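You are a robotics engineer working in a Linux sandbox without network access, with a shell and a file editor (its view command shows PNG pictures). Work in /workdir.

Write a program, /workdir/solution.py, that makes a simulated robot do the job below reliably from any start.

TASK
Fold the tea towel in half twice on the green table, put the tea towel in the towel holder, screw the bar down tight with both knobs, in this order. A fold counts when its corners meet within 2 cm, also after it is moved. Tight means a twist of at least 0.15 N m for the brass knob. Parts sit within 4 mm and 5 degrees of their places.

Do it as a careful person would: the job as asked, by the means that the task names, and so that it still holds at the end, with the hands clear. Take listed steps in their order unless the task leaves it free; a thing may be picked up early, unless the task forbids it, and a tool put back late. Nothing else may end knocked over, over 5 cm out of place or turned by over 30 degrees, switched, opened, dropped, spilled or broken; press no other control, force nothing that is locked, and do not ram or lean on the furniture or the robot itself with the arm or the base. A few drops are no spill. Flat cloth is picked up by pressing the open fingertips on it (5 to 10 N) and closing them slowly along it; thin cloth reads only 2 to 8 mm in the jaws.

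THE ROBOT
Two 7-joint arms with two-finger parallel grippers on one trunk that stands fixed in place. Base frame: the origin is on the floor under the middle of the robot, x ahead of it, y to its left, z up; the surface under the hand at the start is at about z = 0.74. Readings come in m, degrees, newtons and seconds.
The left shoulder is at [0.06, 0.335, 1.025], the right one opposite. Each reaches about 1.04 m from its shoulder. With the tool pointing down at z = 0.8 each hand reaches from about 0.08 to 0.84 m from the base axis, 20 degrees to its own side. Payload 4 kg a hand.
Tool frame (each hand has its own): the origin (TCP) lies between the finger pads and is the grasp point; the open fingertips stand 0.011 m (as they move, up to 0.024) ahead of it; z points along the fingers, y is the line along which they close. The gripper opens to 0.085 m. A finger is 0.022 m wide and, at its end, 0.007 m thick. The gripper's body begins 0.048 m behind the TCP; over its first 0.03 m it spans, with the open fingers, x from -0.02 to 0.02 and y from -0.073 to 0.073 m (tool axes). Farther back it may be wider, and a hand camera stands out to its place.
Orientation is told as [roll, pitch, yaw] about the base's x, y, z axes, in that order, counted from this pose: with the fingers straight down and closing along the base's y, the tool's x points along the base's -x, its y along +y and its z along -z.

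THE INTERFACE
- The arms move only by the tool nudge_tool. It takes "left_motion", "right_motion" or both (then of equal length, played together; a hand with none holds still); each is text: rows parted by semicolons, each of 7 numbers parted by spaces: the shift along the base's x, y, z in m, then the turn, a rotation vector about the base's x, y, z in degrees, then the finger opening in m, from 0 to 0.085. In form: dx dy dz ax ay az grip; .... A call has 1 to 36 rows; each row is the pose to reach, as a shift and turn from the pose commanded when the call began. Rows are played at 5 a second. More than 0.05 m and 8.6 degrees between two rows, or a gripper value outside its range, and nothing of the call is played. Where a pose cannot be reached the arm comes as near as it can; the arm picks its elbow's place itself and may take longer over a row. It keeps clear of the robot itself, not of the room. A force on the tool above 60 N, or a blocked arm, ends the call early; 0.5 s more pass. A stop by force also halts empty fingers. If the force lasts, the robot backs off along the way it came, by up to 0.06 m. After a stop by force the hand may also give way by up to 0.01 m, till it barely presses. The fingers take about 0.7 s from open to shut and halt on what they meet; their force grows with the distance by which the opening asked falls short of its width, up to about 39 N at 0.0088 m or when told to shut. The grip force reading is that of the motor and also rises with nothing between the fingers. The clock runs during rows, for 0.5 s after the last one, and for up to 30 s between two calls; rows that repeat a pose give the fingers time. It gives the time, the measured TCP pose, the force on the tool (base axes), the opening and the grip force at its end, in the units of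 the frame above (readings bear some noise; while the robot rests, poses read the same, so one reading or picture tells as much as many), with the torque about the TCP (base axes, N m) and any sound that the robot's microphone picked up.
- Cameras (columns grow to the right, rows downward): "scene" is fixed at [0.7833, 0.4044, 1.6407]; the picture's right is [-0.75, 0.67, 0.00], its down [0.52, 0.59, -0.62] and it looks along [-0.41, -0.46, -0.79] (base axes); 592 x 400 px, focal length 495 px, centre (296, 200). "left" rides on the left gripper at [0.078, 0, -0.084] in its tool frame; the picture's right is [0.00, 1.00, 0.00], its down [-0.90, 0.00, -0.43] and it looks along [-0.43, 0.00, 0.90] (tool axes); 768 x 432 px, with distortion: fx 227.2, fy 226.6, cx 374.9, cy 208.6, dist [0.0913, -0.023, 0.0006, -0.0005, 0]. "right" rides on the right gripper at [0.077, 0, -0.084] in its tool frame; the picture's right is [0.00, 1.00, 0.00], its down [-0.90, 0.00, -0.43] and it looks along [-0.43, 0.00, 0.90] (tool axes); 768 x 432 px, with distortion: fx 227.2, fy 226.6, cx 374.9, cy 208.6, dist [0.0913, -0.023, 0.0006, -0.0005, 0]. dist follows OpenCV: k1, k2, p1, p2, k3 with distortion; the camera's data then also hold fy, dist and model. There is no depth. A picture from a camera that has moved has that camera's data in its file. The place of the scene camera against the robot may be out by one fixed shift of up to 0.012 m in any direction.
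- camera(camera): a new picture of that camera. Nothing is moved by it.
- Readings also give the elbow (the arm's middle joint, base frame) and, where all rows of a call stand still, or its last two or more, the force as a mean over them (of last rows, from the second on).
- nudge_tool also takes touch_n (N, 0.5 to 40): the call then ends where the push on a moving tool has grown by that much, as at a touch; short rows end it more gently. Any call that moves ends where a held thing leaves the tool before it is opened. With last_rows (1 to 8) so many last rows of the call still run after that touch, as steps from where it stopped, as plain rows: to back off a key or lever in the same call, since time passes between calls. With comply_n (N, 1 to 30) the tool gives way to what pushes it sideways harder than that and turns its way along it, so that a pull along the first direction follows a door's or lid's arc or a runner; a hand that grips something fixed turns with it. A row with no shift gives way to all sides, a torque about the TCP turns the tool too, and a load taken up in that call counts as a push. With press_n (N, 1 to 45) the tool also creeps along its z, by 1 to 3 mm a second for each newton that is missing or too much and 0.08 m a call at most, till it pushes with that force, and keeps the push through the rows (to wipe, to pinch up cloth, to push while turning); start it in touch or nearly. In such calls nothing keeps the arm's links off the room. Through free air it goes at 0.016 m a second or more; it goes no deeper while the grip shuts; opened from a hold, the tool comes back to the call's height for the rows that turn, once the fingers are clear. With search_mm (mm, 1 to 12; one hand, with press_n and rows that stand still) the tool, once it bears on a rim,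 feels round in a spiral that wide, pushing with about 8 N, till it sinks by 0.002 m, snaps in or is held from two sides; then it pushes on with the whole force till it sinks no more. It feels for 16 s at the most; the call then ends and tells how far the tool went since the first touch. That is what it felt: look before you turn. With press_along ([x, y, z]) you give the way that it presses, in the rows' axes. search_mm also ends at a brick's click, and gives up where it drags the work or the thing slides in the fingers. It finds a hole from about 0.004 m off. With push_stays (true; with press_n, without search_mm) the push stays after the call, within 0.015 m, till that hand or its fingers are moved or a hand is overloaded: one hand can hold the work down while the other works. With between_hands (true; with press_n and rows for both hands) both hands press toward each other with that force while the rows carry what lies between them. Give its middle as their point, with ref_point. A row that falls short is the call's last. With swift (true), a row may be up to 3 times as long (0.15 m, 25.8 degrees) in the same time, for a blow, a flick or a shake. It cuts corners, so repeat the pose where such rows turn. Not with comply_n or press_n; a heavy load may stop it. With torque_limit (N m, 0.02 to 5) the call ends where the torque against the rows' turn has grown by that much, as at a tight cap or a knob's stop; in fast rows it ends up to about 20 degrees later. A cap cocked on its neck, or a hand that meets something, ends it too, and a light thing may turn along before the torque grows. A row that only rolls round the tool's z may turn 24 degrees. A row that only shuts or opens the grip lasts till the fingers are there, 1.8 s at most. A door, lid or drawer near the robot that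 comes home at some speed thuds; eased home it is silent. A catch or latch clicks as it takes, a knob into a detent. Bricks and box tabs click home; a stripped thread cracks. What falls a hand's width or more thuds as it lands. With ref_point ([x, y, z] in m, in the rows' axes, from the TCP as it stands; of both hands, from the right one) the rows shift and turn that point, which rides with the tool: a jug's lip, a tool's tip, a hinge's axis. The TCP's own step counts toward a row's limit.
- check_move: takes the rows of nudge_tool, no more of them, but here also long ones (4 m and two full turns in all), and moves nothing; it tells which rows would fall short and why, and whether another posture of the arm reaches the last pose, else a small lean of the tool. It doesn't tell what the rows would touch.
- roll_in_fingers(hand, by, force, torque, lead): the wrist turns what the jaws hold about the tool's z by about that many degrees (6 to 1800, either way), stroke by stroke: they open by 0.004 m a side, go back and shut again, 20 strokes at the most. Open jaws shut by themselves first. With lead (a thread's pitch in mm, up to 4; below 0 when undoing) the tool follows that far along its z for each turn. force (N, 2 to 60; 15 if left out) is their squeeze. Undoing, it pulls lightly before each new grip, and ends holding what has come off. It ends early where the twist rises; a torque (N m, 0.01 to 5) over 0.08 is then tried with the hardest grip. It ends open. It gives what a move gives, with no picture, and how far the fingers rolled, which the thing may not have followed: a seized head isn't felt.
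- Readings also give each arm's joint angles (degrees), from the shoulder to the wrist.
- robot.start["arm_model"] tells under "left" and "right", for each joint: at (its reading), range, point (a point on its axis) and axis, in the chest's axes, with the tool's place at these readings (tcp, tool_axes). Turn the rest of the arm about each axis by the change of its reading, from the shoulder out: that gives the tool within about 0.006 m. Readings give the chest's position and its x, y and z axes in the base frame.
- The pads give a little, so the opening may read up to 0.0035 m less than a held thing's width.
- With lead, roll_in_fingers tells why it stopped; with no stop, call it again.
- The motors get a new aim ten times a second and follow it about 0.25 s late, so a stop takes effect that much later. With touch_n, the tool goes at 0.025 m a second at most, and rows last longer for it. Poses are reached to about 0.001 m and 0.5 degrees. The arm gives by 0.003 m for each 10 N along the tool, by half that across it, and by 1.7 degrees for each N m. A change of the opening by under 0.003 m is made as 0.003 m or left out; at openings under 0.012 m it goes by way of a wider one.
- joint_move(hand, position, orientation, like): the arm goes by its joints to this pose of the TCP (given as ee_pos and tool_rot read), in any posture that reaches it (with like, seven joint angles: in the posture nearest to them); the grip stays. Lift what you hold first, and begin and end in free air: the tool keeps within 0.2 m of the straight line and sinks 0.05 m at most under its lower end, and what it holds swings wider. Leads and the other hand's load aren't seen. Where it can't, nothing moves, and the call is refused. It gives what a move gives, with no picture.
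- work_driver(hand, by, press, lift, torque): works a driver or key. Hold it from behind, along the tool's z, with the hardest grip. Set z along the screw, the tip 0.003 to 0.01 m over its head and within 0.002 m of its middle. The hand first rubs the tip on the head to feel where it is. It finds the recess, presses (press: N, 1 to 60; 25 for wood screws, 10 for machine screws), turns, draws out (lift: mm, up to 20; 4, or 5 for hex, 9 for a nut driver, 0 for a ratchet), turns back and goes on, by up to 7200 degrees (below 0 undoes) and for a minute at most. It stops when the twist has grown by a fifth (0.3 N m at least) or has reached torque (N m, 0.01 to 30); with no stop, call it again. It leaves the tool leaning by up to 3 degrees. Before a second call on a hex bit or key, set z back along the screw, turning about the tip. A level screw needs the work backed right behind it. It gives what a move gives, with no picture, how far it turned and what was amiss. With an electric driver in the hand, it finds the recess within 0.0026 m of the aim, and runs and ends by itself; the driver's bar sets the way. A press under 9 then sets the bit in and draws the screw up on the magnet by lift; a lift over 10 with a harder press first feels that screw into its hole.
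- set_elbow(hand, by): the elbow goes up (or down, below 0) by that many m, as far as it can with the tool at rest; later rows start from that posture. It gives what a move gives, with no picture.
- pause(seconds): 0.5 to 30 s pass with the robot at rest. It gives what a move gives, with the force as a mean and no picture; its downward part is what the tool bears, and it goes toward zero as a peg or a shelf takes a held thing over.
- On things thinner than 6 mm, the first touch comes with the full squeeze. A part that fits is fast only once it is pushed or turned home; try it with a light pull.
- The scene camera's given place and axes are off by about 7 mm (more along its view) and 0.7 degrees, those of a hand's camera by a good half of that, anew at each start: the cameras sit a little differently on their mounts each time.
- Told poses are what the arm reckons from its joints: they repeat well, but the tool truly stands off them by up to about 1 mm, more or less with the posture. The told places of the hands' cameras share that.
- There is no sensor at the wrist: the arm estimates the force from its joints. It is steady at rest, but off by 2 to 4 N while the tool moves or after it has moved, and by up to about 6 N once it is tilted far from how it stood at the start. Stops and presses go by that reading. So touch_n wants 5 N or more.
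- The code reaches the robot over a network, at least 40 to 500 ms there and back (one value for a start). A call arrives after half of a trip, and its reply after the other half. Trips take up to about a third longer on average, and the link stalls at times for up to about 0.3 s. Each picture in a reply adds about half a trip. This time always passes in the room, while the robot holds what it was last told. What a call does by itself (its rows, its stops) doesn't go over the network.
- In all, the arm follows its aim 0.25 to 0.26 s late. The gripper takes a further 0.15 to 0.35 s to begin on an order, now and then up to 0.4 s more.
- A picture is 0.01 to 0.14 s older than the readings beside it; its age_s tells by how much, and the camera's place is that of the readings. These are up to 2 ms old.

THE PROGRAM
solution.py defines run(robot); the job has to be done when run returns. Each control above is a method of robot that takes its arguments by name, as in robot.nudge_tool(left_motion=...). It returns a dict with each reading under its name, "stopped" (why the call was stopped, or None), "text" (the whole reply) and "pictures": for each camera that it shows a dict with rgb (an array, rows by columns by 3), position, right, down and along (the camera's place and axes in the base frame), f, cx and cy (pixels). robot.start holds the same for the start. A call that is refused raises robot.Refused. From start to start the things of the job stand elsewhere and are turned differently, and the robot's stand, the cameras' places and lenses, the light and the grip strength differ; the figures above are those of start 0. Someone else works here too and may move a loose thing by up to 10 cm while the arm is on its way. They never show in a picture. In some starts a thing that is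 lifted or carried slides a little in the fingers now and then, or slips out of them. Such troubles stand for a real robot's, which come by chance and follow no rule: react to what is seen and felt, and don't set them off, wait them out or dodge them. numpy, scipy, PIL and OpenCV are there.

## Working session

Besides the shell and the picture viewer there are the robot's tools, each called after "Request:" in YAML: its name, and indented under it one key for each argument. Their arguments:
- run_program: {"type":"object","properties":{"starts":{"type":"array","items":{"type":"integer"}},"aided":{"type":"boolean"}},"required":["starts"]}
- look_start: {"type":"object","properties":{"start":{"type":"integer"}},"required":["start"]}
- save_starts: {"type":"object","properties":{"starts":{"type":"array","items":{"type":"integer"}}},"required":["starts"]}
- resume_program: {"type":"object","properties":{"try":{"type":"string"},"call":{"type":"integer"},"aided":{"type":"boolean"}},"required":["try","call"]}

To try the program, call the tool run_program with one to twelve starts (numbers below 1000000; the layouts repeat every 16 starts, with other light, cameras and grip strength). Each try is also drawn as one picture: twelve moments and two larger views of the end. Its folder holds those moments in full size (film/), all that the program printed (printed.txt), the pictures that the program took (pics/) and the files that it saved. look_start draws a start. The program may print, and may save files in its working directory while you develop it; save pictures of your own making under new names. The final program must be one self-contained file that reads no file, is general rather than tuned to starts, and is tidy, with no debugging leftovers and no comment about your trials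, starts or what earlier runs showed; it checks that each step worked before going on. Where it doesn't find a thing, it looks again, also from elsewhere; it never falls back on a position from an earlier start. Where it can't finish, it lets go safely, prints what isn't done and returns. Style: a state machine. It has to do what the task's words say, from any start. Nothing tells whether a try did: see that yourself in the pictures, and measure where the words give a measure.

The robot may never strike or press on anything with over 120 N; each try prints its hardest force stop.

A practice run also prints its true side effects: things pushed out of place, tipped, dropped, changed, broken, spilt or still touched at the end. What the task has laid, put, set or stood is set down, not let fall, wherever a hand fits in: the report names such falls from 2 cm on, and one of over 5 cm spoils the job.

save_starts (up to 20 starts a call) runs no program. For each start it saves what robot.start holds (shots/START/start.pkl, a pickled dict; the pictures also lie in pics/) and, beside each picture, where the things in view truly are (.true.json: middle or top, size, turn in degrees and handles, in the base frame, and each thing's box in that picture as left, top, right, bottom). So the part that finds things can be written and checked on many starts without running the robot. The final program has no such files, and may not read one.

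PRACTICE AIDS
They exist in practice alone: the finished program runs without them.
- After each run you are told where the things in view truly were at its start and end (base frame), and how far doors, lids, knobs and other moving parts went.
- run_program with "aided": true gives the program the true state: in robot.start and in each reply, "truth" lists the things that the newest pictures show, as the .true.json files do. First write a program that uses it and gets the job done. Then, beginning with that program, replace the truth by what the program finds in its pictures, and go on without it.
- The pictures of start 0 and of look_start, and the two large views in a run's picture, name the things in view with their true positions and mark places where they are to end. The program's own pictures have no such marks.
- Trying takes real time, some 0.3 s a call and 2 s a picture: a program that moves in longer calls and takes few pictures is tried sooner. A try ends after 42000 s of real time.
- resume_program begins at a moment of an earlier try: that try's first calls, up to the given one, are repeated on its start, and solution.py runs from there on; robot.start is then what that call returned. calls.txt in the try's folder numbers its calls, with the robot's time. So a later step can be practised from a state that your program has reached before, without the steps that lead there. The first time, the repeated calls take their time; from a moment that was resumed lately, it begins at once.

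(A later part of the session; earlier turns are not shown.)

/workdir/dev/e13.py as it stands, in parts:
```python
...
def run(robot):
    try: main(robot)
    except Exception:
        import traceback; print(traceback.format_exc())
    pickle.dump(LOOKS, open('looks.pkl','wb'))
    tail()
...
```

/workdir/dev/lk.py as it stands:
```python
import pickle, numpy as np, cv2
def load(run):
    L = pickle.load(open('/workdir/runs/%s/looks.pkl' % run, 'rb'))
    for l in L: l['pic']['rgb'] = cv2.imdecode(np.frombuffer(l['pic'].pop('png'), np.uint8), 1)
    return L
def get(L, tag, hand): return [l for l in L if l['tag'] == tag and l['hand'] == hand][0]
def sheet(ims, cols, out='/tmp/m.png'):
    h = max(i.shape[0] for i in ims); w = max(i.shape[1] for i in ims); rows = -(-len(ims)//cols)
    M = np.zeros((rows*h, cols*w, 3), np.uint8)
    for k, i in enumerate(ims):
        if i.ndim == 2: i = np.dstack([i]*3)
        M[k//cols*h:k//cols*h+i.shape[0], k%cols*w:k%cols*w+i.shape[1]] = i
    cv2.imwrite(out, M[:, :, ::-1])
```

Request:
run_program:
  starts: [0,1,2,3,4,5,6,7,8,9,10,11]
  aided: true

```text
start 0: the program ran to its end; ended at 251 s after 91 calls; force stops 1, the hardest at 60 N; side effects: tea towel is still touched; picture: runs/014_start0/film.png
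truly, at the start (base frame, m): tea towel middle [0.585, 0.08, 0.741], its own corners [[0.802, -0.074, 0.741], [0.804, 0.237, 0.741], [0.366, 0.238, 0.741], [0.367, -0.077, 0.742]], 99% lying open; green table top [0.675, 0.29, 0.74], turned 90.0 degrees; towel holder top [0.515, -0.265, 0.748], turned -180.0 degrees; holder bar middle [0.5, -0.097, 0.748], turned -179.0 degrees; brass knob middle [0.718, -0.122, 0.749], turned 95.0 degrees; brass knob middle [0.749, -0.182, 0.749], turned 97.0 degrees; towel holder middle [0.515, -0.265, 0.772], turned -180.0 degrees
truly, at the end (base frame, m): tea towel middle [0.511, 0.075, 0.742], its own corners [[0.606, -0.083, 0.741], [0.617, 0.232, 0.741], [0.62, 0.231, 0.742], [0.607, -0.087, 0.742]], 50% lying open; green table top [0.675, 0.29, 0.74], turned 90.0 degrees; towel holder top [0.515, -0.265, 0.748], turned -180.0 degrees; holder bar middle [0.501, -0.119, 0.748], turned -176.0 degrees; brass knob middle [0.718, -0.122, 0.749], turned 95.0 degrees; brass knob middle [0.749, -0.182, 0.749], turned 97.0 degrees; towel holder middle [0.515, -0.265, 0.772], turned -180.0 degrees; yellow t-shirt middle [0.601, 0.53, 0.742], its own corners (two of the hem, then the upper outer ends) [[0.369, 0.364, 0.742], [0.369, 0.697, 0.742], [0.716, 0.783, 0.743], [0.716, 0.278, 0.743]], the middle of its top edge [0.804, 0.53, 0.742], 100% lying open

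start 1: the program ran to its end; ended at 284 s after 109 calls; force stops 0; side effects: none; picture: runs/014_start1/film.png
truly, at the start (base frame, m): tea towel middle [0.585, 0.08, 0.741], its own corners [[0.802, -0.074, 0.741], [0.804, 0.237, 0.741], [0.366, 0.238, 0.741], [0.367, -0.077, 0.742]], 99% lying open; green table top [0.675, 0.29, 0.74], turned 90.0 degrees; towel holder top [0.515, -0.265, 0.748], turned -180.0 degrees; holder bar middle [0.517, -0.117, 0.748], turned 177.0 degrees; brass knob middle [0.743, -0.156, 0.749], turned 117.0 degrees; brass knob middle [0.714, -0.248, 0.749], turned 73.0 degrees; towel holder middle [0.515, -0.265, 0.772], turned -180.0 degrees
truly, at the end (base frame, m): tea towel middle [0.501, -0.266, 0.754], its own corners [[0.586, -0.185, 0.754], [0.592, -0.187, 0.749], [0.598, -0.192, 0.75], [0.566, -0.157, 0.772]], 26% lying open; green table top [0.675, 0.29, 0.74], turned 90.0 degrees; towel holder top [0.515, -0.265, 0.748], turned -180.0 degrees; holder bar middle [0.517, -0.117, 0.748], turned 177.0 degrees; brass knob middle [0.743, -0.156, 0.749], turned 117.0 degrees; brass knob middle [0.714, -0.248, 0.749], turned 73.0 degrees; towel holder middle [0.515, -0.265, 0.772], turned -180.0 degrees; yellow t-shirt middle [0.601, 0.53, 0.742], its own corners (two of the hem, then the upper outer ends) [[0.369, 0.364, 0.742], [0.369, 0.697, 0.742], [0.716, 0.783, 0.743], [0.716, 0.278, 0.743]], the middle of its top edge [0.804, 0.53, 0.742], 100% lying open; filter leaflet middle [0.648, -0.15, 0.533], turned -90.0 degrees

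start 2: the program ran to its end; ended at 259 s after 107 calls; force stops 0; side effects: none; picture: runs/014_start2/film.png
truly, at the start (base frame, m): tea towel middle [0.585, 0.08, 0.741], its own corners [[0.802, -0.074, 0.741], [0.804, 0.237, 0.741], [0.366, 0.238, 0.741], [0.367, -0.077, 0.742]], 99% lying open; green table top [0.675, 0.29, 0.74], turned 90.0 degrees; towel holder top [0.515, -0.265, 0.748], turned -180.0 degrees; holder bar middle [0.543, -0.095, 0.748], turned -180.0 degrees; brass knob middle [0.77, -0.172, 0.749], turned 67.0 degrees; brass knob middle [0.745, -0.125, 0.749], turned 75.0 degrees; towel holder middle [0.515, -0.265, 0.772], turned -180.0 degrees
truly, at the end (base frame, m): tea towel middle [0.517, -0.255, 0.754], its own corners [[0.617, -0.185, 0.757], [0.622, -0.183, 0.749], [0.623, -0.183, 0.751], [0.611, -0.163, 0.759]], 25% lying open; green table top [0.675, 0.29, 0.74], turned 90.0 degrees; towel holder top [0.515, -0.265, 0.748], turned -180.0 degrees; holder bar middle [0.543, -0.095, 0.748], turned -180.0 degrees; brass knob middle [0.77, -0.172, 0.749], turned 67.0 degrees; brass knob middle [0.745, -0.125, 0.749], turned 75.0 degrees; towel holder middle [0.515, -0.265, 0.772], turned -180.0 degrees; yellow t-shirt middle [0.601, 0.53, 0.742], its own corners (two of the hem, then the upper outer ends) [[0.369, 0.364, 0.742], [0.369, 0.697, 0.742], [0.716, 0.783, 0.743], [0.716, 0.278, 0.743]], the middle of its top edge [0.804, 0.53, 0.742], 100% lying open

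start 3: the program ran to its end; ended at 320 s after 125 calls; force stops 0; side effects: none; picture: runs/014_start3/film.png
truly, at the start (base frame, m): tea towel middle [0.585, 0.08, 0.741], its own corners [[0.802, -0.074, 0.741], [0.804, 0.237, 0.741], [0.366, 0.238, 0.741], [0.367, -0.077, 0.742]], 99% lying open; green table top [0.675, 0.29, 0.74], turned 90.0 degrees; towel holder top [0.515, -0.265, 0.748], turned -180.0 degrees; holder bar middle [0.512, -0.113, 0.748], turned 174.0 degrees; brass knob middle [0.746, -0.096, 0.749], turned 69.0 degrees; brass knob middle [0.712, -0.143, 0.749], turned 83.0 degrees; towel holder middle [0.515, -0.265, 0.772], turned -180.0 degrees; yellow t-shirt middle [0.601, 0.53, 0.742], its own corners (two of the hem, then the upper outer ends) [[0.369, 0.364, 0.742], [0.369, 0.697, 0.742], [0.716, 0.783, 0.743], [0.716, 0.278, 0.743]], the middle of its top edge [0.804, 0.53, 0.742], 100% lying open
truly, at the end (base frame, m): tea towel middle [0.621, 0.056, 0.758], its own corners [[0.581, -0.082, 0.749], [0.731, 0.13, 0.749], [0.744, 0.105, 0.749], [0.687, 0.037, 0.753]], 31% lying open; green table top [0.675, 0.29, 0.74], turned 90.0 degrees; towel holder top [0.621, 0.023, 0.748], turned -171.0 degrees; holder bar middle [0.548, 0.132, 0.748], turned -171.0 degrees; brass knob middle [0.796, -0.055, 0.749], turned -134.0 degrees; brass knob middle [0.791, -0.085, 0.749], turned 86.0 degrees; towel holder middle [0.621, 0.023, 0.772], turned -171.0 degrees; yellow t-shirt middle [0.601, 0.53, 0.742], its own corners (two of the hem, then the upper outer ends) [[0.369, 0.364, 0.742], [0.369, 0.697, 0.742], [0.716, 0.783, 0.743], [0.716, 0.278, 0.743]], the middle of its top edge [0.804, 0.53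, 0.742], 100% lying open

start 4: the program ran to its end; ended at 276 s after 113 calls; force stops 0; side effects: tea towel is still touched; picture: runs/014_start4/film.png
truly, at the start (base frame, m): tea towel middle [0.585, 0.08, 0.741], its own corners [[0.802, -0.074, 0.741], [0.804, 0.237, 0.741], [0.366, 0.238, 0.741], [0.367, -0.077, 0.742]], 99% lying open; green table top [0.675, 0.29, 0.74], turned 90.0 degrees; towel holder top [0.515, -0.265, 0.748], turned -180.0 degrees; holder bar middle [0.514, -0.119, 0.748], turned -178.0 degrees; brass knob middle [0.726, -0.111, 0.749], turned 80.0 degrees; brass knob middle [0.754, -0.249, 0.749], turned 66.0 degrees; towel holder middle [0.515, -0.265, 0.772], turned -180.0 degrees
truly, at the end (base frame, m): tea towel middle [0.503, -0.215, 0.761], its own corners [[0.586, -0.17, 0.807], [0.588, -0.166, 0.749], [0.584, -0.163, 0.772], [0.588, -0.163, 0.75]], 19% lying open; green table top [0.675, 0.29, 0.74], turned 90.0 degrees; towel holder top [0.515, -0.265, 0.748], turned -180.0 degrees; holder bar middle [0.514, -0.119, 0.748], turned -178.0 degrees; brass knob middle [0.726, -0.111, 0.749], turned 80.0 degrees; brass knob middle [0.754, -0.249, 0.749], turned 66.0 degrees; towel holder middle [0.515, -0.265, 0.772], turned -180.0 degrees; filter leaflet middle [0.648, -0.15, 0.533], turned -90.0 degrees; yellow t-shirt middle [0.601, 0.53, 0.742], its own corners (two of the hem, then the upper outer ends) [[0.369, 0.364, 0.742], [0.369, 0.697, 0.742], [0.716, 0.783, 0.743], [0.716, 0.278, 0.743]], the middle of its top edge [0.804, 0.53, 0.742], 100% lying open

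start 5: the program ran to its end; ended at 283 s after 107 calls; force stops 0; side effects: tea towel is still touched; picture: runs/014_start5/film.png
truly, at the start (base frame, m): tea towel middle [0.585, 0.08, 0.741], its own corners [[0.802, -0.074, 0.741], [0.804, 0.237, 0.741], [0.366, 0.238, 0.741], [0.367, -0.077, 0.742]], 99% lying open; green table top [0.675, 0.29, 0.74], turned 90.0 degrees; towel holder top [0.515, -0.265, 0.748], turned -180.0 degrees; holder bar middle [0.515, -0.109, 0.748], turned -176.0 degrees; brass knob middle [0.759, -0.148, 0.749], turned 118.0 degrees; brass knob middle [0.72, -0.228, 0.749], turned 94.0 degrees; towel holder middle [0.515, -0.265, 0.772], turned -180.0 degrees
truly, at the end (base frame, m): tea towel middle [0.549, -0.155, 0.773], its own corners [[0.562, -0.216, 0.749], [0.609, -0.084, 0.756], [0.617, -0.085, 0.758], [0.632, -0.214, 0.777]], 21% lying open; green table top [0.675, 0.29, 0.74], turned 90.0 degrees; towel holder top [0.515, -0.265, 0.748], turned -180.0 degrees; holder bar middle [0.515, -0.109, 0.748], turned -176.0 degrees; brass knob middle [0.759, -0.148, 0.749], turned 118.0 degrees; brass knob middle [0.72, -0.228, 0.749], turned 94.0 degrees; towel holder middle [0.515, -0.265, 0.772], turned -180.0 degrees; yellow t-shirt middle [0.601, 0.53, 0.742], its own corners (two of the hem, then the upper outer ends) [[0.369, 0.364, 0.742], [0.369, 0.697, 0.742], [0.716, 0.783, 0.743], [0.716, 0.278, 0.742]], the middle of its top edge [0.804, 0.53, 0.742], 100% lying open

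start 6: the program ran to its end; ended at 245 s after 101 calls; force stops 0; side effects: tea towel is still touched; picture: runs/014_start6/film.png
truly, at the start (base frame, m): tea towel middle [0.585, 0.08, 0.741], its own corners [[0.802, -0.075, 0.741], [0.804, 0.236, 0.741], [0.366, 0.237, 0.741], [0.367, -0.077, 0.742]], 99% lying open; green table top [0.675, 0.29, 0.74], turned 90.0 degrees; towel holder top [0.515, -0.265, 0.748], turned -180.0 degrees; holder bar middle [0.595, -0.1, 0.748], turned 180.0 degrees; brass knob middle [0.758, -0.15, 0.749], turned 63.0 degrees; brass knob middle [0.765, -0.226, 0.749], turned 62.0 degrees; towel holder middle [0.515, -0.265, 0.772], turned -180.0 degrees
truly, at the end (base frame, m): tea towel middle [0.546, -0.105, 0.771], its own corners [[0.554, -0.195, 0.749], [0.605, -0.037, 0.741], [0.642, 0.014, 0.741], [0.537, -0.191, 0.763]], 25% lying open; green table top [0.675, 0.29, 0.74], turned 90.0 degrees; towel holder top [0.519, -0.247, 0.748], turned 180.0 degrees; holder bar middle [0.595, -0.102, 0.748], turned -180.0 degrees; brass knob middle [0.758, -0.15, 0.749], turned 63.0 degrees; brass knob middle [0.765, -0.226, 0.749], turned 62.0 degrees; towel holder middle [0.519, -0.247, 0.772], turned 180.0 degrees; filter leaflet middle [0.648, -0.15, 0.533], turned -90.0 degrees; yellow t-shirt middle [0.601, 0.53, 0.742], its own corners (two of the hem, then the upper outer ends) [[0.37, 0.363, 0.742], [0.37, 0.696, 0.742], [0.716, 0.782, 0.743], [0.716, 0.278, 0.743]], the middle of its top edge [0.804, 0.53, 0.742], 100% lying open

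start 7: the program ran to its end; ended at 184 s after 67 calls; force stops 0; side effects: tea towel is still touched; picture: runs/014_start7/film.png
truly, at the start (base frame, m): tea towel middle [0.585, 0.08, 0.741], its own corners [[0.802, -0.074, 0.741], [0.804, 0.237, 0.741], [0.366, 0.238, 0.741], [0.367, -0.077, 0.742]], 99% lying open; green table top [0.675, 0.29, 0.74], turned 90.0 degrees; towel holder top [0.515, -0.265, 0.748], turned -180.0 degrees; holder bar middle [0.5, -0.105, 0.748], turned -176.0 degrees; brass knob middle [0.695, -0.098, 0.749], turned 69.0 degrees; brass knob middle [0.712, -0.163, 0.749], turned 119.0 degrees; towel holder middle [0.515, -0.265, 0.772], turned -180.0 degrees
truly, at the end (base frame, m): tea towel middle [0.52, 0.123, 0.746], its own corners [[0.626, 0.062, 0.751], [0.596, 0.282, 0.741], [0.616, 0.253, 0.743], [0.63, 0.028, 0.741]], 39% lying open; green table top [0.675, 0.29, 0.74], turned 90.0 degrees; towel holder top [0.515, -0.265, 0.748], turned -180.0 degrees; holder bar middle [0.5, -0.105, 0.748], turned -176.0 degrees; brass knob middle [0.695, -0.098, 0.749], turned 69.0 degrees; brass knob middle [0.712, -0.163, 0.749], turned 119.0 degrees; towel holder middle [0.515, -0.265, 0.772], turned -180.0 degrees

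start 8: the program ran to its end; ended at 310 s after 113 calls; force stops 0; side effects: none; picture: runs/014_start8/film.png
truly, at the start (base frame, m): tea towel middle [0.585, 0.08, 0.741], its own corners [[0.802, -0.074, 0.741], [0.804, 0.237, 0.741], [0.366, 0.238, 0.741], [0.367, -0.077, 0.742]], 99% lying open; green table top [0.675, 0.29, 0.74], turned 90.0 degrees; towel holder top [0.515, -0.265, 0.748], turned -180.0 degrees; holder bar middle [0.523, -0.123, 0.748], turned -177.0 degrees; brass knob middle [0.709, -0.113, 0.749], turned 72.0 degrees; brass knob middle [0.7, -0.247, 0.749], turned 90.0 degrees; towel holder middle [0.515, -0.265, 0.772], turned -180.0 degrees
truly, at the end (base frame, m): tea towel middle [0.519, -0.253, 0.754], its own corners [[0.614, -0.183, 0.768], [0.621, -0.183, 0.749], [0.625, -0.178, 0.751], [0.61, -0.163, 0.76]], 26% lying open; green table top [0.675, 0.29, 0.74], turned 90.0 degrees; towel holder top [0.515, -0.265, 0.748], turned -180.0 degrees; holder bar middle [0.523, -0.123, 0.748], turned -177.0 degrees; brass knob middle [0.709, -0.113, 0.749], turned 72.0 degrees; brass knob middle [0.7, -0.247, 0.749], turned 90.0 degrees; towel holder middle [0.515, -0.265, 0.772], turned -180.0 degrees; yellow t-shirt middle [0.601, 0.53, 0.742], its own corners (two of the hem, then the upper outer ends) [[0.369, 0.364, 0.742], [0.369, 0.697, 0.742], [0.716, 0.783, 0.743], [0.716, 0.278, 0.743]], the middle of its top edge [0.804, 0.53, 0.742], 100% lying open

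start 9: the program ran to its end; ended at 258 s after 113 calls; force stops 0; side effects: tea towel is still touched; picture: runs/014_start9/film.png
truly, at the start (base frame, m): tea towel middle [0.585, 0.08, 0.741], its own corners [[0.802, -0.074, 0.741], [0.804, 0.237, 0.741], [0.366, 0.238, 0.741], [0.367, -0.077, 0.742]], 99% lying open; green table top [0.675, 0.29, 0.74], turned 90.0 degrees; towel holder top [0.515, -0.265, 0.748], turned -180.0 degrees; holder bar middle [0.51, -0.115, 0.748], turned 176.0 degrees; brass knob middle [0.697, -0.125, 0.749], turned 91.0 degrees; brass knob middle [0.704, -0.26, 0.749], turned 120.0 degrees; towel holder middle [0.515, -0.265, 0.772], turned -180.0 degrees
truly, at the end (base frame, m): tea towel middle [0.598, -0.195, 0.78], its own corners [[0.543, -0.245, 0.75], [0.604, -0.167, 0.759], [0.649, -0.171, 0.749], [0.636, -0.111, 0.757]], 17% lying open; green table top [0.675, 0.29, 0.74], turned 90.0 degrees; towel holder top [0.515, -0.265, 0.748], turned -180.0 degrees; holder bar middle [0.51, -0.115, 0.748], turned 176.0 degrees; brass knob middle [0.697, -0.125, 0.749], turned 91.0 degrees; brass knob middle [0.704, -0.26, 0.749], turned 120.0 degrees; towel holder middle [0.515, -0.265, 0.772], turned -180.0 degrees; yellow t-shirt middle [0.601, 0.53, 0.742], its own corners (two of the hem, then the upper outer ends) [[0.369, 0.364, 0.742], [0.369, 0.697, 0.742], [0.716, 0.783, 0.743], [0.716, 0.278, 0.743]], the middle of its top edge [0.804, 0.53, 0.742], 100% lying open

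start 10: the program ran to its end; ended at 315 s after 125 calls; force stops 0; side effects: tea towel is still touched; picture: runs/014_start10/film.png
truly, at the start (base frame, m): tea towel middle [0.585, 0.08, 0.741], its own corners [[0.802, -0.074, 0.741], [0.804, 0.237, 0.741], [0.366, 0.238, 0.741], [0.367, -0.077, 0.742]], 99% lying open; green table top [0.675, 0.29, 0.74], turned 90.0 degrees; towel holder top [0.515, -0.265, 0.748], turned -180.0 degrees; holder bar middle [0.52, -0.095, 0.748], turned 179.0 degrees; brass knob middle [0.736, -0.152, 0.749], turned 123.0 degrees; brass knob middle [0.731, -0.215, 0.749], turned 84.0 degrees; towel holder middle [0.515, -0.265, 0.772], turned -180.0 degrees
truly, at the end (base frame, m): tea towel middle [0.428, -0.228, 0.775], its own corners [[0.489, -0.177, 0.758], [0.384, -0.171, 0.77], [0.409, -0.168, 0.76], [0.431, -0.125, 0.753]], 13% lying open; green table top [0.675, 0.29, 0.74], turned 90.0 degrees; towel holder top [0.514, -0.264, 0.748], turned -180.0 degrees; holder bar middle [0.518, -0.112, 0.748], turned 180.0 degrees; brass knob middle [0.736, -0.152, 0.749], turned 123.0 degrees; brass knob middle [0.731, -0.215, 0.749], turned 84.0 degrees; towel holder middle [0.514, -0.264, 0.772], turned -180.0 degrees; yellow t-shirt middle [0.601, 0.53, 0.742], its own corners (two of the hem, then the upper outer ends) [[0.369, 0.364, 0.742], [0.369, 0.697, 0.742], [0.716, 0.783, 0.743], [0.716, 0.278, 0.743]], the middle of its top edge [0.804, 0.53, 0.742], 100% lying open

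start 11: the program ran to its end; ended at 289 s after 125 calls; force stops 0; side effects: tea towel is still touched; picture: runs/014_start11/film.png
truly, at the start (base frame, m): tea towel middle [0.585, 0.08, 0.741], its own corners [[0.802, -0.075, 0.741], [0.804, 0.236, 0.741], [0.366, 0.237, 0.741], [0.367, -0.077, 0.742]], 99% lying open; green table top [0.675, 0.29, 0.74], turned 90.0 degrees; towel holder top [0.515, -0.265, 0.748], turned -180.0 degrees; holder bar middle [0.497, -0.12, 0.748], turned 176.0 degrees; brass knob middle [0.702, -0.129, 0.749], turned 77.0 degrees; brass knob middle [0.727, -0.228, 0.749], turned 67.0 degrees; towel holder middle [0.515, -0.265, 0.772], turned -180.0 degrees
truly, at the end (base frame, m): tea towel middle [0.564, -0.06, 0.77], its own corners [[0.592, -0.122, 0.818], [0.62, 0.005, 0.741], [0.626, 0.008, 0.743], [0.662, -0.084, 0.757]], 18% lying open; green table top [0.675, 0.29, 0.74], turned 90.0 degrees; towel holder top [0.533, -0.208, 0.748], turned 179.0 degrees; holder bar middle [0.506, -0.088, 0.748], turned 179.0 degrees; brass knob middle [0.702, -0.129, 0.749], turned 77.0 degrees; brass knob middle [0.727, -0.228, 0.749], turned 67.0 degrees; towel holder middle [0.533, -0.208, 0.772], turned 179.0 degrees; yellow t-shirt middle [0.601, 0.53, 0.742], its own corners (two of the hem, then the upper outer ends) [[0.37, 0.363, 0.742], [0.37, 0.696, 0.742], [0.716, 0.782, 0.743], [0.716, 0.278, 0.743]], the middle of its top edge [0.804, 0.53, 0.742], 100% lying open
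```

```bash
cd /workdir/dev; python3 - <<'EOF'
import re,ast,numpy as np
for s in range(12):
    L=open('../runs/014_start%d/printed.txt'%s).read().split('\n'); o=[]
    for l in L:
        m=re.match(r'\s+PINCH (\S+) (\S+) (\S+) (\S+) F0 .* gaps (.*)',l)
        if m: o.append('%g/%s/%s%s:%s'%(float(m.group(1))*1000,m.group(2),m.group(3),'' if ',' in m.group(5) else '/%d'%(float(m.group(4))*1000-12),m.group(5).replace(' ','').strip('[]')))
        m=re.match(r'\s+(now|FOLD2|PUT|FIXED) corners (\[\[.*?\]\]) top (\S+)',l)
        if m:
            c=np.array(ast.literal_eval(m.group(2)))
            if m.group(1)=='now': o.append('(%d)'%(1000*(float(m.group(3))-0.74)))
            else: o.append('\n    '+m.group(1)+str(np.round(1000*(c-c[1])).astype(int)[[0,2,3]].tolist()).replace(' ',''))
        if 'STOP' in l: o.append('STOP')
    print(s,' '.join(o))
EOF
python3 -c "
import lk, numpy as np, cv2
ims=[]
for s in (0,4,7,9,2):
    L = lk.load('014_start%d'%s)
    for k in range(6):
        try: l = lk.get(L,'shut2_%d'%k,'right')
        except: ims.append(np.zeros((9,9,3),np.uint8)); continue
        o = l['pic']['rgb'][60:310,250:500].copy()
        cv2.putText(o,'%d %.1f'%(s,1000*l['gap']['right']),(5,20),0,0.6,(0,0,255),2); ims.append(o)
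lk.sheet(ims,6)
"
```

```text
0 (15) (15) 2.8/8/7:4.8,8.3 (12) 3.8/8/7:6.7,8.0 (22) 2.8/15/5:4.0,8.8 (24) 3.8/15/5:4.0,8.3 (14) 2/10/3:6.1,7.2 (13) STOP 5/10/9:31.7,32.0 
    FOLD2[[5,-307,0],[3,-2,1],[3,-314,5]] (14) (14) 5/10/16/35:1.6 (12) 4/15/8/35:1.9 (11) 5/15/8/45:1.9 (16) STOP 6.5/10/25/35:4.0 (31) 4.5/20/6/40:3.5 (31) STOP 4/10/16/45:20.0
1 (16) (16) 3.8/8/7:7.6,4.4 (24) 2.8/15/5:16.0,2.8 (13) 3.8/15/5:5.2,7.6 (22) 2/10/3:10.4,7.6 (25) 5/10/9:4.0,8.4 (24) 2.8/8/7:6.4,7.2 
    FOLD2[[-9,3,5],[6,-5,1],[-15,41,1]] (33) (33) 4/15/8/35:7.2 (35) STOP 5/15/8/45:27.6 (35) 6.5/10/25/35:5.2 (35) 4.5/20/6/40:13.2 (36) 4/10/16/45:17.2 (34) 5/10/16/35:6.8 
    PUT[[-15,-11,7],[5,-6,1],[-27,27,19]] 
    FIXED[[-6,2,5],[6,-5,1],[-26,30,23]]
2 (14) (14) 2.8/15/5:8.4,6.8 (11) 3.8/15/5:7.6,8.4 (10) 2/10/3:8.4,8.4 (9) 5/10/9:8.0,8.0 (9) 2.8/8/7:8.0,9.6 (8) 3.8/8/7:8.4,8.0 
    FOLD2[[-8,3,6],[2,0,2],[-6,9,5]] (18) (18) 5/15/8/45:15.2 (20) 6.5/10/25/35:6.8 (22) 4.5/20/6/40:6.4 (24) 4/10/16/45:4.4 (27) 5/10/16/35:8.4 
    PUT[[2,-46,5],[3,-13,2],[-3,-12,9]] 
    FIXED[[-3,-14,9],[1,-7,1],[-9,11,6]] 
    FIXED[[-5,-2,8],[1,0,2],[-11,20,10]]
3 (15) (15) 3.8/15/5:2.3,2.3 (14) 2/10/3:3.3,3.3 (12) 5/10/9:2.3,6.3 (17) 2.8/8/7:2.6,6.3 (14) 3.8/8/7:2.0,5.9 (15) 2.8/15/5:3.6,5.3 (12) 3.8/15/5:2.6,13.2 (21) 3.8/15/5:7.6,12.9 
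    FOLD2[[-108,-223,0],[25,-21,0],[-7,-96,4]] (37) (50) 6.5/10/25/35:0.0 (49) 4.5/20/6/40:4.3 (52) STOP 4/10/16/45:10.6 (46) STOP 5/10/16/35:3.6 (47) 4/15/8/35:2.0 (45) 5/15/8/45:2.6 
    PUT[[-179,-182,-2],[7,-26,-2],[-63,-79,3]] 
    FIXED[[-164,-200,-1],[11,-26,-1],[-53,-88,3]] 
    FIXED[[-150,-212,0],[13,-25,0],[-44,-93,4]]
4 (15) (15) 2/10/3:4.4,7.1 (16) 5/10/9:2.0,8.3 (21) 2.8/8/7:6.5,7.1 (28) 3.8/8/7:2.4,3.2 (32) 2.8/15/5:13.6,13.9 (35) 3.8/15/5:6.8,3.2 (34) 3.8/15/5:7.1,14.5 
    FOLD2[[8,-77,7],[1,1,2],[6,-72,17]] (35) (35) STOP 4.5/20/6/40:13.3 (33) 4/10/16/45:8.8 (33) 5/10/16/35:12.4 (32) 4/15/8/35:12.8 (32) 5/15/8/45:6.5 
    PUT[[2,-108,15],[3,-1,1],[2,28,12]] 
    FIXED[[-10,0,51],[-4,3,23],[0,3,2]] 
    FIXED[[-2,-4,58],[-4,3,23],[0,3,1]]
5 (13) (13) 5/10/9:2.0,9.6 (11) 2.8/8/7:6.8,3.2 (13) 3.8/8/7:8.4,4.0 (22) 2.8/15/5:6.0,3.2 (24) 3.8/15/5:5.2,7.6 (20) 2/10/3:3.6,14.0 (23) STOP 3.8/15/5:40.4,41.6 
    FOLD2[[-65,-304,0],[2,-2,1],[-61,-305,6]] (25) (25) 4/10/16/45:4.4 (29) 5/10/16/35:7.2 (29) 4/15/8/35:8.8 (28) 5/15/8/45:7.6 
    PUT[[-130,-215,-7],[2,-8,1],[-121,-221,-8]] 
    FIXED[[-125,-220,-8],[7,-2,0],[-108,-230,-6]] 
    FIXED[[-47,-132,-7],[8,-1,2],[23,-130,21]]
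6 (14) (14) 2.8/8/7:2.4,8.9 (15) STOP 3.8/8/7:24.0,24.5 (12) 2.8/15/5:6.7,7.9 (20) 3.8/15/5:10.3,7.7 (24) 2/10/3:2.4,2.9 (42) STOP 5/10/9:40.1,40.3 
    FOLD2[[7,-310,0],[3,1,2],[10,-309,3]] (12) (12) 5/10/16/35:8.4 (22) 4/15/8/35:8.4 (11) 5/15/8/45:6.0 (14) 6.5/10/25/35:5.5 
    PUT[[-138,-236,3],[29,-3,7],[-116,-219,3]] 
    FIXED[[-101,-197,9],[37,8,0],[-97,-232,8]] 
    FIXED[[-51,-158,8],[37,51,0],[-68,-155,22]]
7 (13) (13) 3.8/8/7:6.8,1.9 (21) 2.8/15/5:2.5,4.0 (21) 3.8/15/5:3.1,4.0 (16) 2/10/3:2.5,3.1 (19) STOP 5/10/9:0.0,3.7 (22) STOP 2.8/8/7:0.0,0.0 (13) 3.8/15/5:1.5,3.7 (33) 3.8/15/5:2.5,3.1 (30) 3.8/15/5:4.0,3.1
8 (15) (15) 2.8/15/5:7.6,6.9 (10) 3.8/15/5:6.9,8.3 (12) 2/10/3:7.6,7.9 (11) 5/10/9:7.6,7.9 (10) 2.8/8/7:6.9,7.9 (13) 3.8/8/7:7.6,7.9 
    FOLD2[[-15,10,9],[2,-1,2],[-15,17,8]] (23) (23) 5/15/8/45:12.9 (26) 6.5/10/25/35:3.6 (27) 4.5/20/6/40:6.9 (26) 4/10/16/45:4.0 (28) 5/10/16/35:4.0 (25) 4/15/8/35:3.6 
    PUT[[-10,-31,9],[3,-10,1],[-12,-2,10]] 
    FIXED[[-2,-9,5],[4,5,2],[-11,20,9]] 
    FIXED[[-7,0,19],[4,5,2],[-11,20,11]]
9 (13) (13) 3.8/15/5:8.1,8.1 (11) 2/10/3:8.1,8.8 (10) 5/10/9:8.1,8.3 (23) 2.8/8/7:3.6,8.3 (20) 3.8/8/7:0.0,0.0 (20) 2.8/15/5:0.0,8.8 (27) 3.8/15/5:8.1,9.1 
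    FOLD2[[-175,-181,0],[18,-12,0],[-50,-80,23]] (48) (48) 6.5/10/25/35:0.8 (49) 4.5/20/6/40:11.7 (52) STOP 4/10/16/45:34.3 (52) 5/10/16/35:13.3 (49) 4/15/8/35:7.5 
    PUT[[-125,-100,0],[21,-3,0],[-72,32,12]] 
    FIXED[[-126,-97,0],[73,-3,0],[27,67,8]] 
    FIXED[[-61,-78,-9],[45,-4,-10],[32,56,-2]]
10 (13) (13) 2/10/3:2.0,6.9 (12) 5/10/9:6.3,6.9 (22) 2.8/8/7:5.0,7.9 (28) STOP 3.8/8/7:35.6,35.6 (23) 2.8/15/5:13.9,6.9 (31) 3.8/15/5:3.3,14.5 (16) 3.8/15/5:3.3,6.3 (23) 3.8/15/5:3.3,7.9 (21) 3.8/15/5:3.3,7.6 
    FOLD2[[-20,-50,9],[1,-1,1],[-27,-71,31]] (40) (40) 4.5/20/6/40:6.9 (30) 4/10/16/45:8.3 (29) 5/10/16/35:5.0 (33) 4/15/8/35:13.2 (30) 5/15/8/45:7.3 
    PUT[[42,-52,0],[6,-6,0],[54,35,0]] 
    FIXED[[108,-52,-1],[1,-1,-1],[85,-3,-1]] 
    FIXED[[105,-6,-12],[25,3,-10],[47,46,-17]]
11 (14) (14) 5/10/9:3.5,8.0 (11) 2.8/8/7:4.0,3.2 (12) 3.8/8/7:4.0,4.0 (22) 2.8/15/5:2.9,7.7 (18) 3.8/15/5:1.9,4.0 (17) 2/10/3:0.0,3.2 (17) 3.8/15/5:0.0,5.6 (19) STOP 3.8/15/5:40.3,40.8 
    FOLD2[[-92,-300,3],[3,-4,1],[-79,-306,8]] (19) (19) 4/10/16/45:4.5 (18) 5/10/16/35:4.0 (19) 4/15/8/35:3.5 (18) 5/15/8/45:4.0 (17) 6.5/10/25/35:3.5 (19) 4.5/20/6/40:4.8 
    PUT[[-107,-213,9],[2,-8,1],[-106,-215,8]] 
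    FIXED[[-115,-208,8],[7,4,2],[-114,-220,8]] 
    FIXED[[-28,-126,77],[6,3,2],[42,-89,16]]
```

View /tmp/m.png

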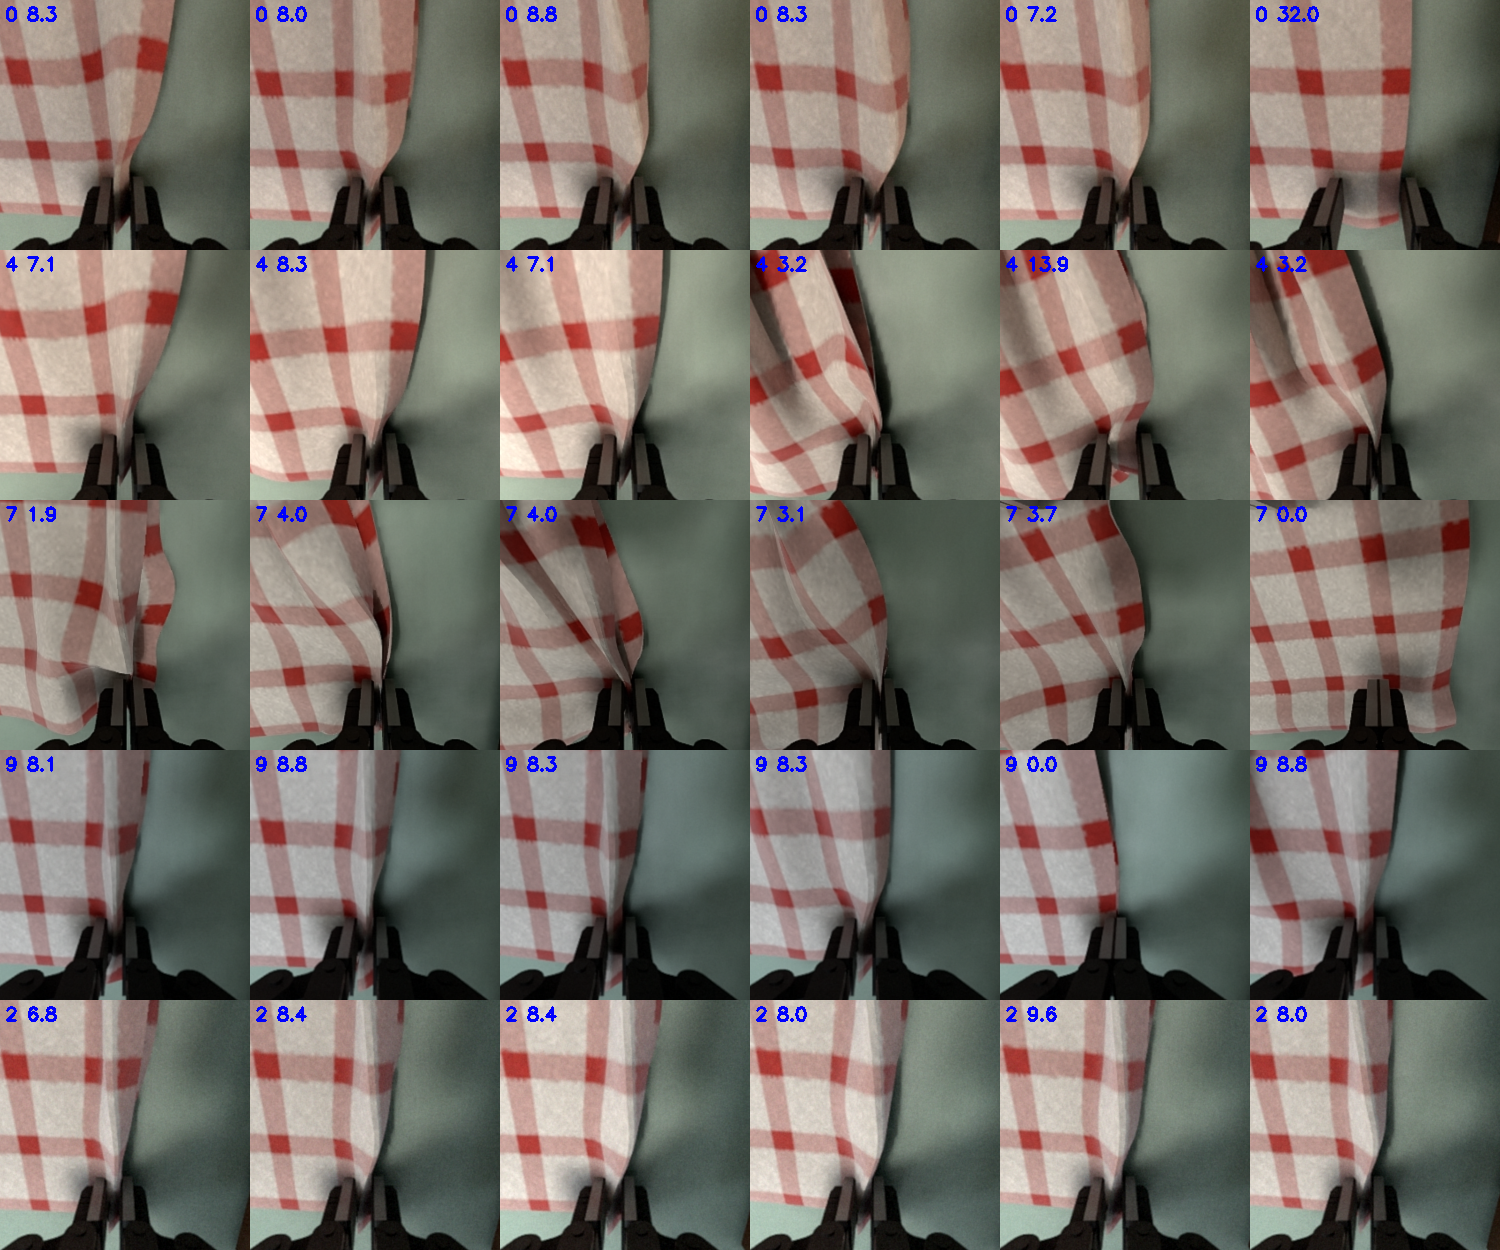

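```bash
cd /workdir/dev; python3 - <<'EOF'
import re,ast,numpy as np,glob
rows=[]
for d in sorted(glob.glob('../runs/009_start[012456]')+glob.glob('../runs/01[0234]_start*')):
    L=open(d+'/printed.txt').read().split('\n'); run=d.split('/')[-1]
    i=[k for k,l in enumerate(L) if 'FOLD1 corners' in l][0]
    c=np.array(ast.literal_eval(re.search(r'(\[\[.*?\]\])',L[i]).group(1))); q=np.array(ast.literal_eval(L[i+1]))
    near=q[np.argsort(q[:,0])[:2]]; nr=near[np.argmin(near[:,1])]
    if run.startswith('014'):
        g=ast.literal_eval([l for l in L if 'PINCH' in l][0].split('gaps')[1]); yl=c[0,1]+0.04; yr=nr[1]+0.04; tag=' '.join([l for l in L if 'PINCH' in l][0].split()[1:3])
    else:
        S=[k for k,l in enumerate(L) if '] shut' in l][1]; g=[1000*float(re.search(r'gap (\S+)',L[S+j]).group(1)) for j in (1,2)]; yl=yr=min(c[0,1],c[3,1])+0.04; tag=''
    rows.append((run[:3]+'_'+run.split('start')[1],(yl-c[0,1])*1000,(yl-c[3,1])*1000,(c[3,0]-c[0,0])*1000,g[0],(yr-nr[1])*1000,g[1],tag))
print('far: d bottom, d top, dx, gap')
for r in sorted(rows,key=lambda r:(round(r[2]),r[1])): print('%s %.0f %.0f %.0f %.1f%s %s|'%(r[0],r[1],r[2],r[3],r[4],'*' if r[4]<5.5 else '',r[7]),end=' ')
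print('\nnear: d, gap')
for r in sorted(rows,key=lambda r:r[5]): print('%s %.0f %.1f%s %s|'%(r[0],r[5],r[6],'*' if r[6]<5.5 else '',r[7]),end=' ')
EOF
```

```text
far: d bottom, d top, dx, gap
014_1 40 33 6 7.6 0.0038 8| 014_0 40 34 6 4.8* 0.0028 8| 014_11 40 34 5 3.5* 0.005 10| 014_3 40 34 4 2.3* 0.0038 15| 014_4 40 34 4 4.4* 0.002 10| 014_6 40 34 7 2.4* 0.0028 8| 012_6 40 35 3 8.4 | 013_8 40 35 5 7.6 | 014_10 40 35 5 2.0* 0.002 10| 014_5 40 36 6 2.0* 0.005 10| 014_8 40 36 3 7.6 0.0028 15| 014_9 40 36 5 8.1 0.0038 15| 009_1 40 37 4 8.0 | 010_1 40 37 5 8.4 | 013_2 40 37 4 8.0 | 013_3 40 37 4 7.6 | 013_4 40 37 3 6.0 | 014_2 40 37 4 8.4 0.0028 15| 009_0 40 38 3 6.7 | 009_4 40 38 1 7.1 | 009_5 40 38 3 8.0 | 009_6 40 38 2 7.9 | 010_2 40 38 1 6.8 | 010_4 40 38 1 6.0 | 010_5 40 38 3 8.8 | 010_6 40 38 2 7.7 | 010_7 40 38 2 6.8 | 010_8 40 38 3 6.9 | 012_0 40 38 2 7.2 | 012_2 40 38 2 7.6 | 013_1 40 38 4 6.0 | 013_10 40 38 2 9.9 | 013_11 40 38 2 6.7 | 013_5 40 38 4 7.2 | 013_9 40 38 2 6.0 | 014_7 40 38 4 6.8 0.0038 8| 010_11 40 39 2 6.4 | 010_12 40 39 1 6.9 | 010_9 40 39 1 7.5 | 012_3 40 39 1 8.3 | 012_5 40 39 3 8.8 | 012_7 40 39 0 8.1 | 013_6 40 39 4 7.9 | 012_1 38 40 0 4.4* | 012_8 39 40 0 5.0* | 013_7 39 40 2 6.8 | 009_2 40 40 1 7.2 | 010_0 40 40 2 7.2 | 010_10 40 40 2 8.9 | 012_10 40 40 1 6.9 | 012_11 40 40 1 6.7 | 012_4 40 40 -1 4.4* | 012_9 40 40 1 7.5 | 013_0 40 40 3 6.1 | 
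near: d, gap
012_0 40 6.1 | 012_1 40 3.2* | 012_4 40 4.1* | 013_4 40 3.6* | 013_6 40 2.9* | 014_0 40 8.3 0.0028 8| 014_1 40 4.4* 0.0038 8| 014_10 40 6.9 0.002 10| 014_11 40 8.0 0.005 10| 014_2 40 6.8 0.0028 15| 014_3 40 2.3* 0.0038 15| 014_4 40 7.1 0.002 10| 014_5 40 9.6 0.005 10| 014_6 40 8.9 0.0028 8| 014_7 40 1.9* 0.0038 8| 014_8 40 6.9 0.0028 15| 014_9 40 8.1 0.0038 15| 010_11 41 3.5* | 012_11 41 7.2 | 012_9 41 7.3 | 013_1 41 6.8 | 013_11 41 4.0* | 013_7 41 4.0* | 013_9 41 3.9* | 009_6 42 7.9 | 010_4 42 4.1* | 012_10 42 3.3* | 012_5 42 6.0 | 013_0 42 4.8* | 009_2 42 6.8 | 010_12 42 6.3 | 012_8 42 6.3 | 013_10 42 3.6* | 013_2 42 4.8* | 009_4 43 6.5 | 010_0 43 6.7 | 010_2 43 3.2* | 010_7 43 5.9 | 010_8 43 3.6* | 010_9 43 6.8 | 012_2 43 7.2 | 012_3 43 6.9 | 009_5 44 7.2 | 010_10 44 6.9 | 010_6 44 7.7 | 013_5 44 8.4 | 013_8 44 6.9 | 009_0 44 6.1 | 010_5 45 6.8 | 009_1 46 7.2 | 010_1 46 4.0* | 013_3 46 7.3 | 012_6 47 6.5 | 012_7 49 6.8 | 
```

```bash
cd /workdir/dev; python3 - <<'EOF'
import re,ast,numpy as np,glob
rows=[]
for d in sorted(glob.glob('../runs/009_start[012456]')+glob.glob('../runs/01[023]_start*')):
    L=open(d+'/printed.txt').read().split('\n'); run=d.split('/')[-1]; V=L[0].split() if L[0].startswith('variant') else [l for l in L if l.startswith('variant')][0].split()
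    tag='FIXED' if run.startswith('012') else 'FOLD2'
    i=[k for k,l in enumerate(L) if tag+' corners' in l][0]
    c=np.array(ast.literal_eval(re.search(r'(\[\[.*?\]\])',L[i]).group(1))); q=np.array(ast.literal_eval(L[i+1])); top=float(re.search(r'top (\S+)',L[i]).group(1))
    S=[k for k,l in enumerate(L) if '] shut' in l]
    if len(S)<3: continue
    gap=1000*float(re.search(r'gap (\S+)',L[S[2]+2]).group(1)); ng=1000*float(re.search(r'gap (\S+)',L[S[1]+2]).group(1))
    if run.startswith('009'): t,d3,fr=float(V[3]),float(V[4]),.5
    if run.startswith('010'): t,d3,fr=float(V[2]),float(V[3]),float(V[5])
    if run.startswith('012'): t,d3,fr=5,float(V[6]),float(V[4])
    if run.startswith('013'): t,d3,fr=5,float(V[4]),float(V[3])
    e=q[np.argsort(q[:,1])[:2]]; e=e[np.argsort(e[:,0])]; yc=e[0,1]+(e[1,1]-e[0,1])*fr
    l=q[np.argsort(-q[:,1])[:2]]; l=l[np.argsort(l[:,0])]; slope=(l[1,1]-l[0,1])*(1-fr)
    yp=q[:,1].min()+d3
    def sh(tag):
        k=[k for k,l in enumerate(L) if tag+' corners' in l]
        if not k: return None
        c2=np.array(ast.literal_eval(re.search(r'(\[\[.*?\]\])',L[k[0]]).group(1))); return np.round(1000*((c2[0]-c2[1])-(c[0]-c[1]))[1]), np.round(1000*((c2[3]-c2[1])-(c[3]-c[1]))[1])
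    rows.append((fr,round((yp-yc)*1000),run[:3]+'_'+run.split('start')[1],t,round((c[0,1]-slope-yp)*1000),round((c[3,1]-slope-yp)*1000),round((c[1,1]-slope-yp)*1000),round((top-.74)*1000),ng,gap,sh('top3'),sh('PUT')))
print('fr d run t D0 D3 D1 top neargap gap top3 PUT')
for r in sorted(rows): print(*[str(x).replace('np.float64','').replace('.0','') for x in r])
EOF
```

```text
fr d run t D0 D3 D1 top neargap gap top3 PUT
0.15 30 010_12 5 117 124 119 20 6.3 8.3 ((-1), (1)) ((-5), (-2))
0.25 -8 013_4 5 162 166 143 21 3.6 0 ((0), (0)) None
0.25 12 013_6 5 134 144 148 51 2.9 4.8 ((-6), (0)) ((-20), (0))
0.25 25 013_7 5 113 115 114 26 4 2.8 ((-2), (0)) ((-4), (-4))
0.25 30 013_5 5 118 126 127 18 8.4 3.6 ((-6), (0)) ((-20), (0))
0.25 31 012_4 5 100 114 87 28 4.1000000000000005 7.1000000000000005 ((-3), (-2)) ((-18), (-13))
0.25 38 012_9 5 108 115 107 21 7.3 13.5 ((-10), (-1)) ((-21), (-3))
0.3 -2 013_9 5 138 144 130 30 3.9 0 ((-5), (0)) ((-5), (0))
0.3 -1 012_5 5 139 140 125 34 6 7.6 ((1), (0)) None
0.3 19 013_11 5 125 134 135 26 4 3.5 ((-3), (0)) None
0.3 19 013_8 5 121 129 128 21 6.8999999999999995 5 ((2), (0)) ((-2), (-2))
0.3 23 013_2 5 123 130 130 26 4.8 6.8 ((-14), (0)) ((-24), (-3))
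0.3 25 012_7 5 129 130 125 21 6.8 6.5 ((-1), (-1)) ((-11), (-5))
0.3 25 013_10 5 122 129 131 32 3.6 2 ((-18), (0)) ((-30), (1))
0.3 26 010_4 5 119 124 118 28 4.1000000000000005 5.3 ((1), (1)) ((-6), (-4))
0.3 28 013_3 5 116 125 125 19 7.3 8.9 ((1), (-1)) ((-5), (-3))
0.3 29 012_1 5 101 116 102 31 3.2 12 ((-8), (1)) ((-12), (-2))
0.3 29 012_10 5 115 121 116 23 3.3 5 ((0), (0)) ((-4), (-2))
0.3 29 012_11 5 119 125 117 20 7.2 6.1000000000000005 ((0), (-0)) ((-6), (-5))
0.3 29 013_0 5 118 126 125 24 4.8 7.2 ((-15), (1)) ((-32), (-4))
0.3 29 013_1 5 117 125 123 17 6.8 3.6 ((-12), (0)) ((-21), (0))
0.3 31 012_0 5 117 124 120 20 6.1000000000000005 14.1 ((-5), (1)) ((-11), (-1))
0.3 34 012_6 5 104 111 110 24 6.5 14.4 ((-4), (-1)) ((-10), (2))
0.35 30 012_2 5 117 123 117 22 7.2 12.4 ((-7), (0)) ((-12), (-3))
0.35 31 012_3 5 115 123 114 21 6.8999999999999995 5.3 ((0), (-1)) ((-6), (-5))
0.35 38 012_8 5 102 116 103 23 6.3 13.5 ((-3), (-1)) ((-12), (-6))
0.5 19 009_6 6 132 140 137 20 7.9 1.7 ((-28), (0)) ((-36), (-1))
0.5 20 009_0 6 130 136 133 20 6.1000000000000005 3.5 ((-31), (1)) ((-28), (-2))
0.5 22 009_2 6 126 134 130 20 6.8 3.2 ((-4), (0)) None
0.5 27 010_6 5 119 131 128 22 7.7 7.7 ((4), (1)) ((-1), (-3))
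0.5 30 009_1 5 116 126 124 22 7.2 7.2 ((-17), (0)) ((-19), (-3))
0.5 30 010_11 12 112 130 127 25 3.5 2.9 ((-14), (0)) ((-17), (-2))
0.5 33 010_0 3 117 125 121 19 6.7 7.2 ((-17), (0)) ((-27), (-5))
0.5 33 010_8 3 112 115 107 28 3.6 11.9 ((-32), (-1)) ((-35), (-5))
0.5 34 009_4 6 116 122 116 23 6.5 7.1000000000000005 ((-24), (-2)) ((-26), (-5))
0.5 38 010_9 5 113 120 116 21 6.8 3.1 ((-25), (1)) ((-32), (-4))
0.5 39 010_7 8 111 118 113 22 5.8999999999999995 4.3 ((-8), (2)) ((-11), (-2))
0.5 43 009_5 5 108 115 109 18 7.2 4.4 ((-27), (0)) ((-29), (-4))
0.5 43 010_1 3 106 112 108 22 4 12 ((-23), (1)) ((-24), (1))
0.5 47 010_10 5 101 111 108 20 6.8999999999999995 2.6 ((-16), (1)) ((-21), (-4))
0.5 60 010_2 3 90 96 96 24 3.2 14.4 ((-22), (0)) ((-38), (-15))
0.7 34 010_5 5 116 124 121 20 6.8 7.2 ((-38), (0)) ((-47), (-2))
```

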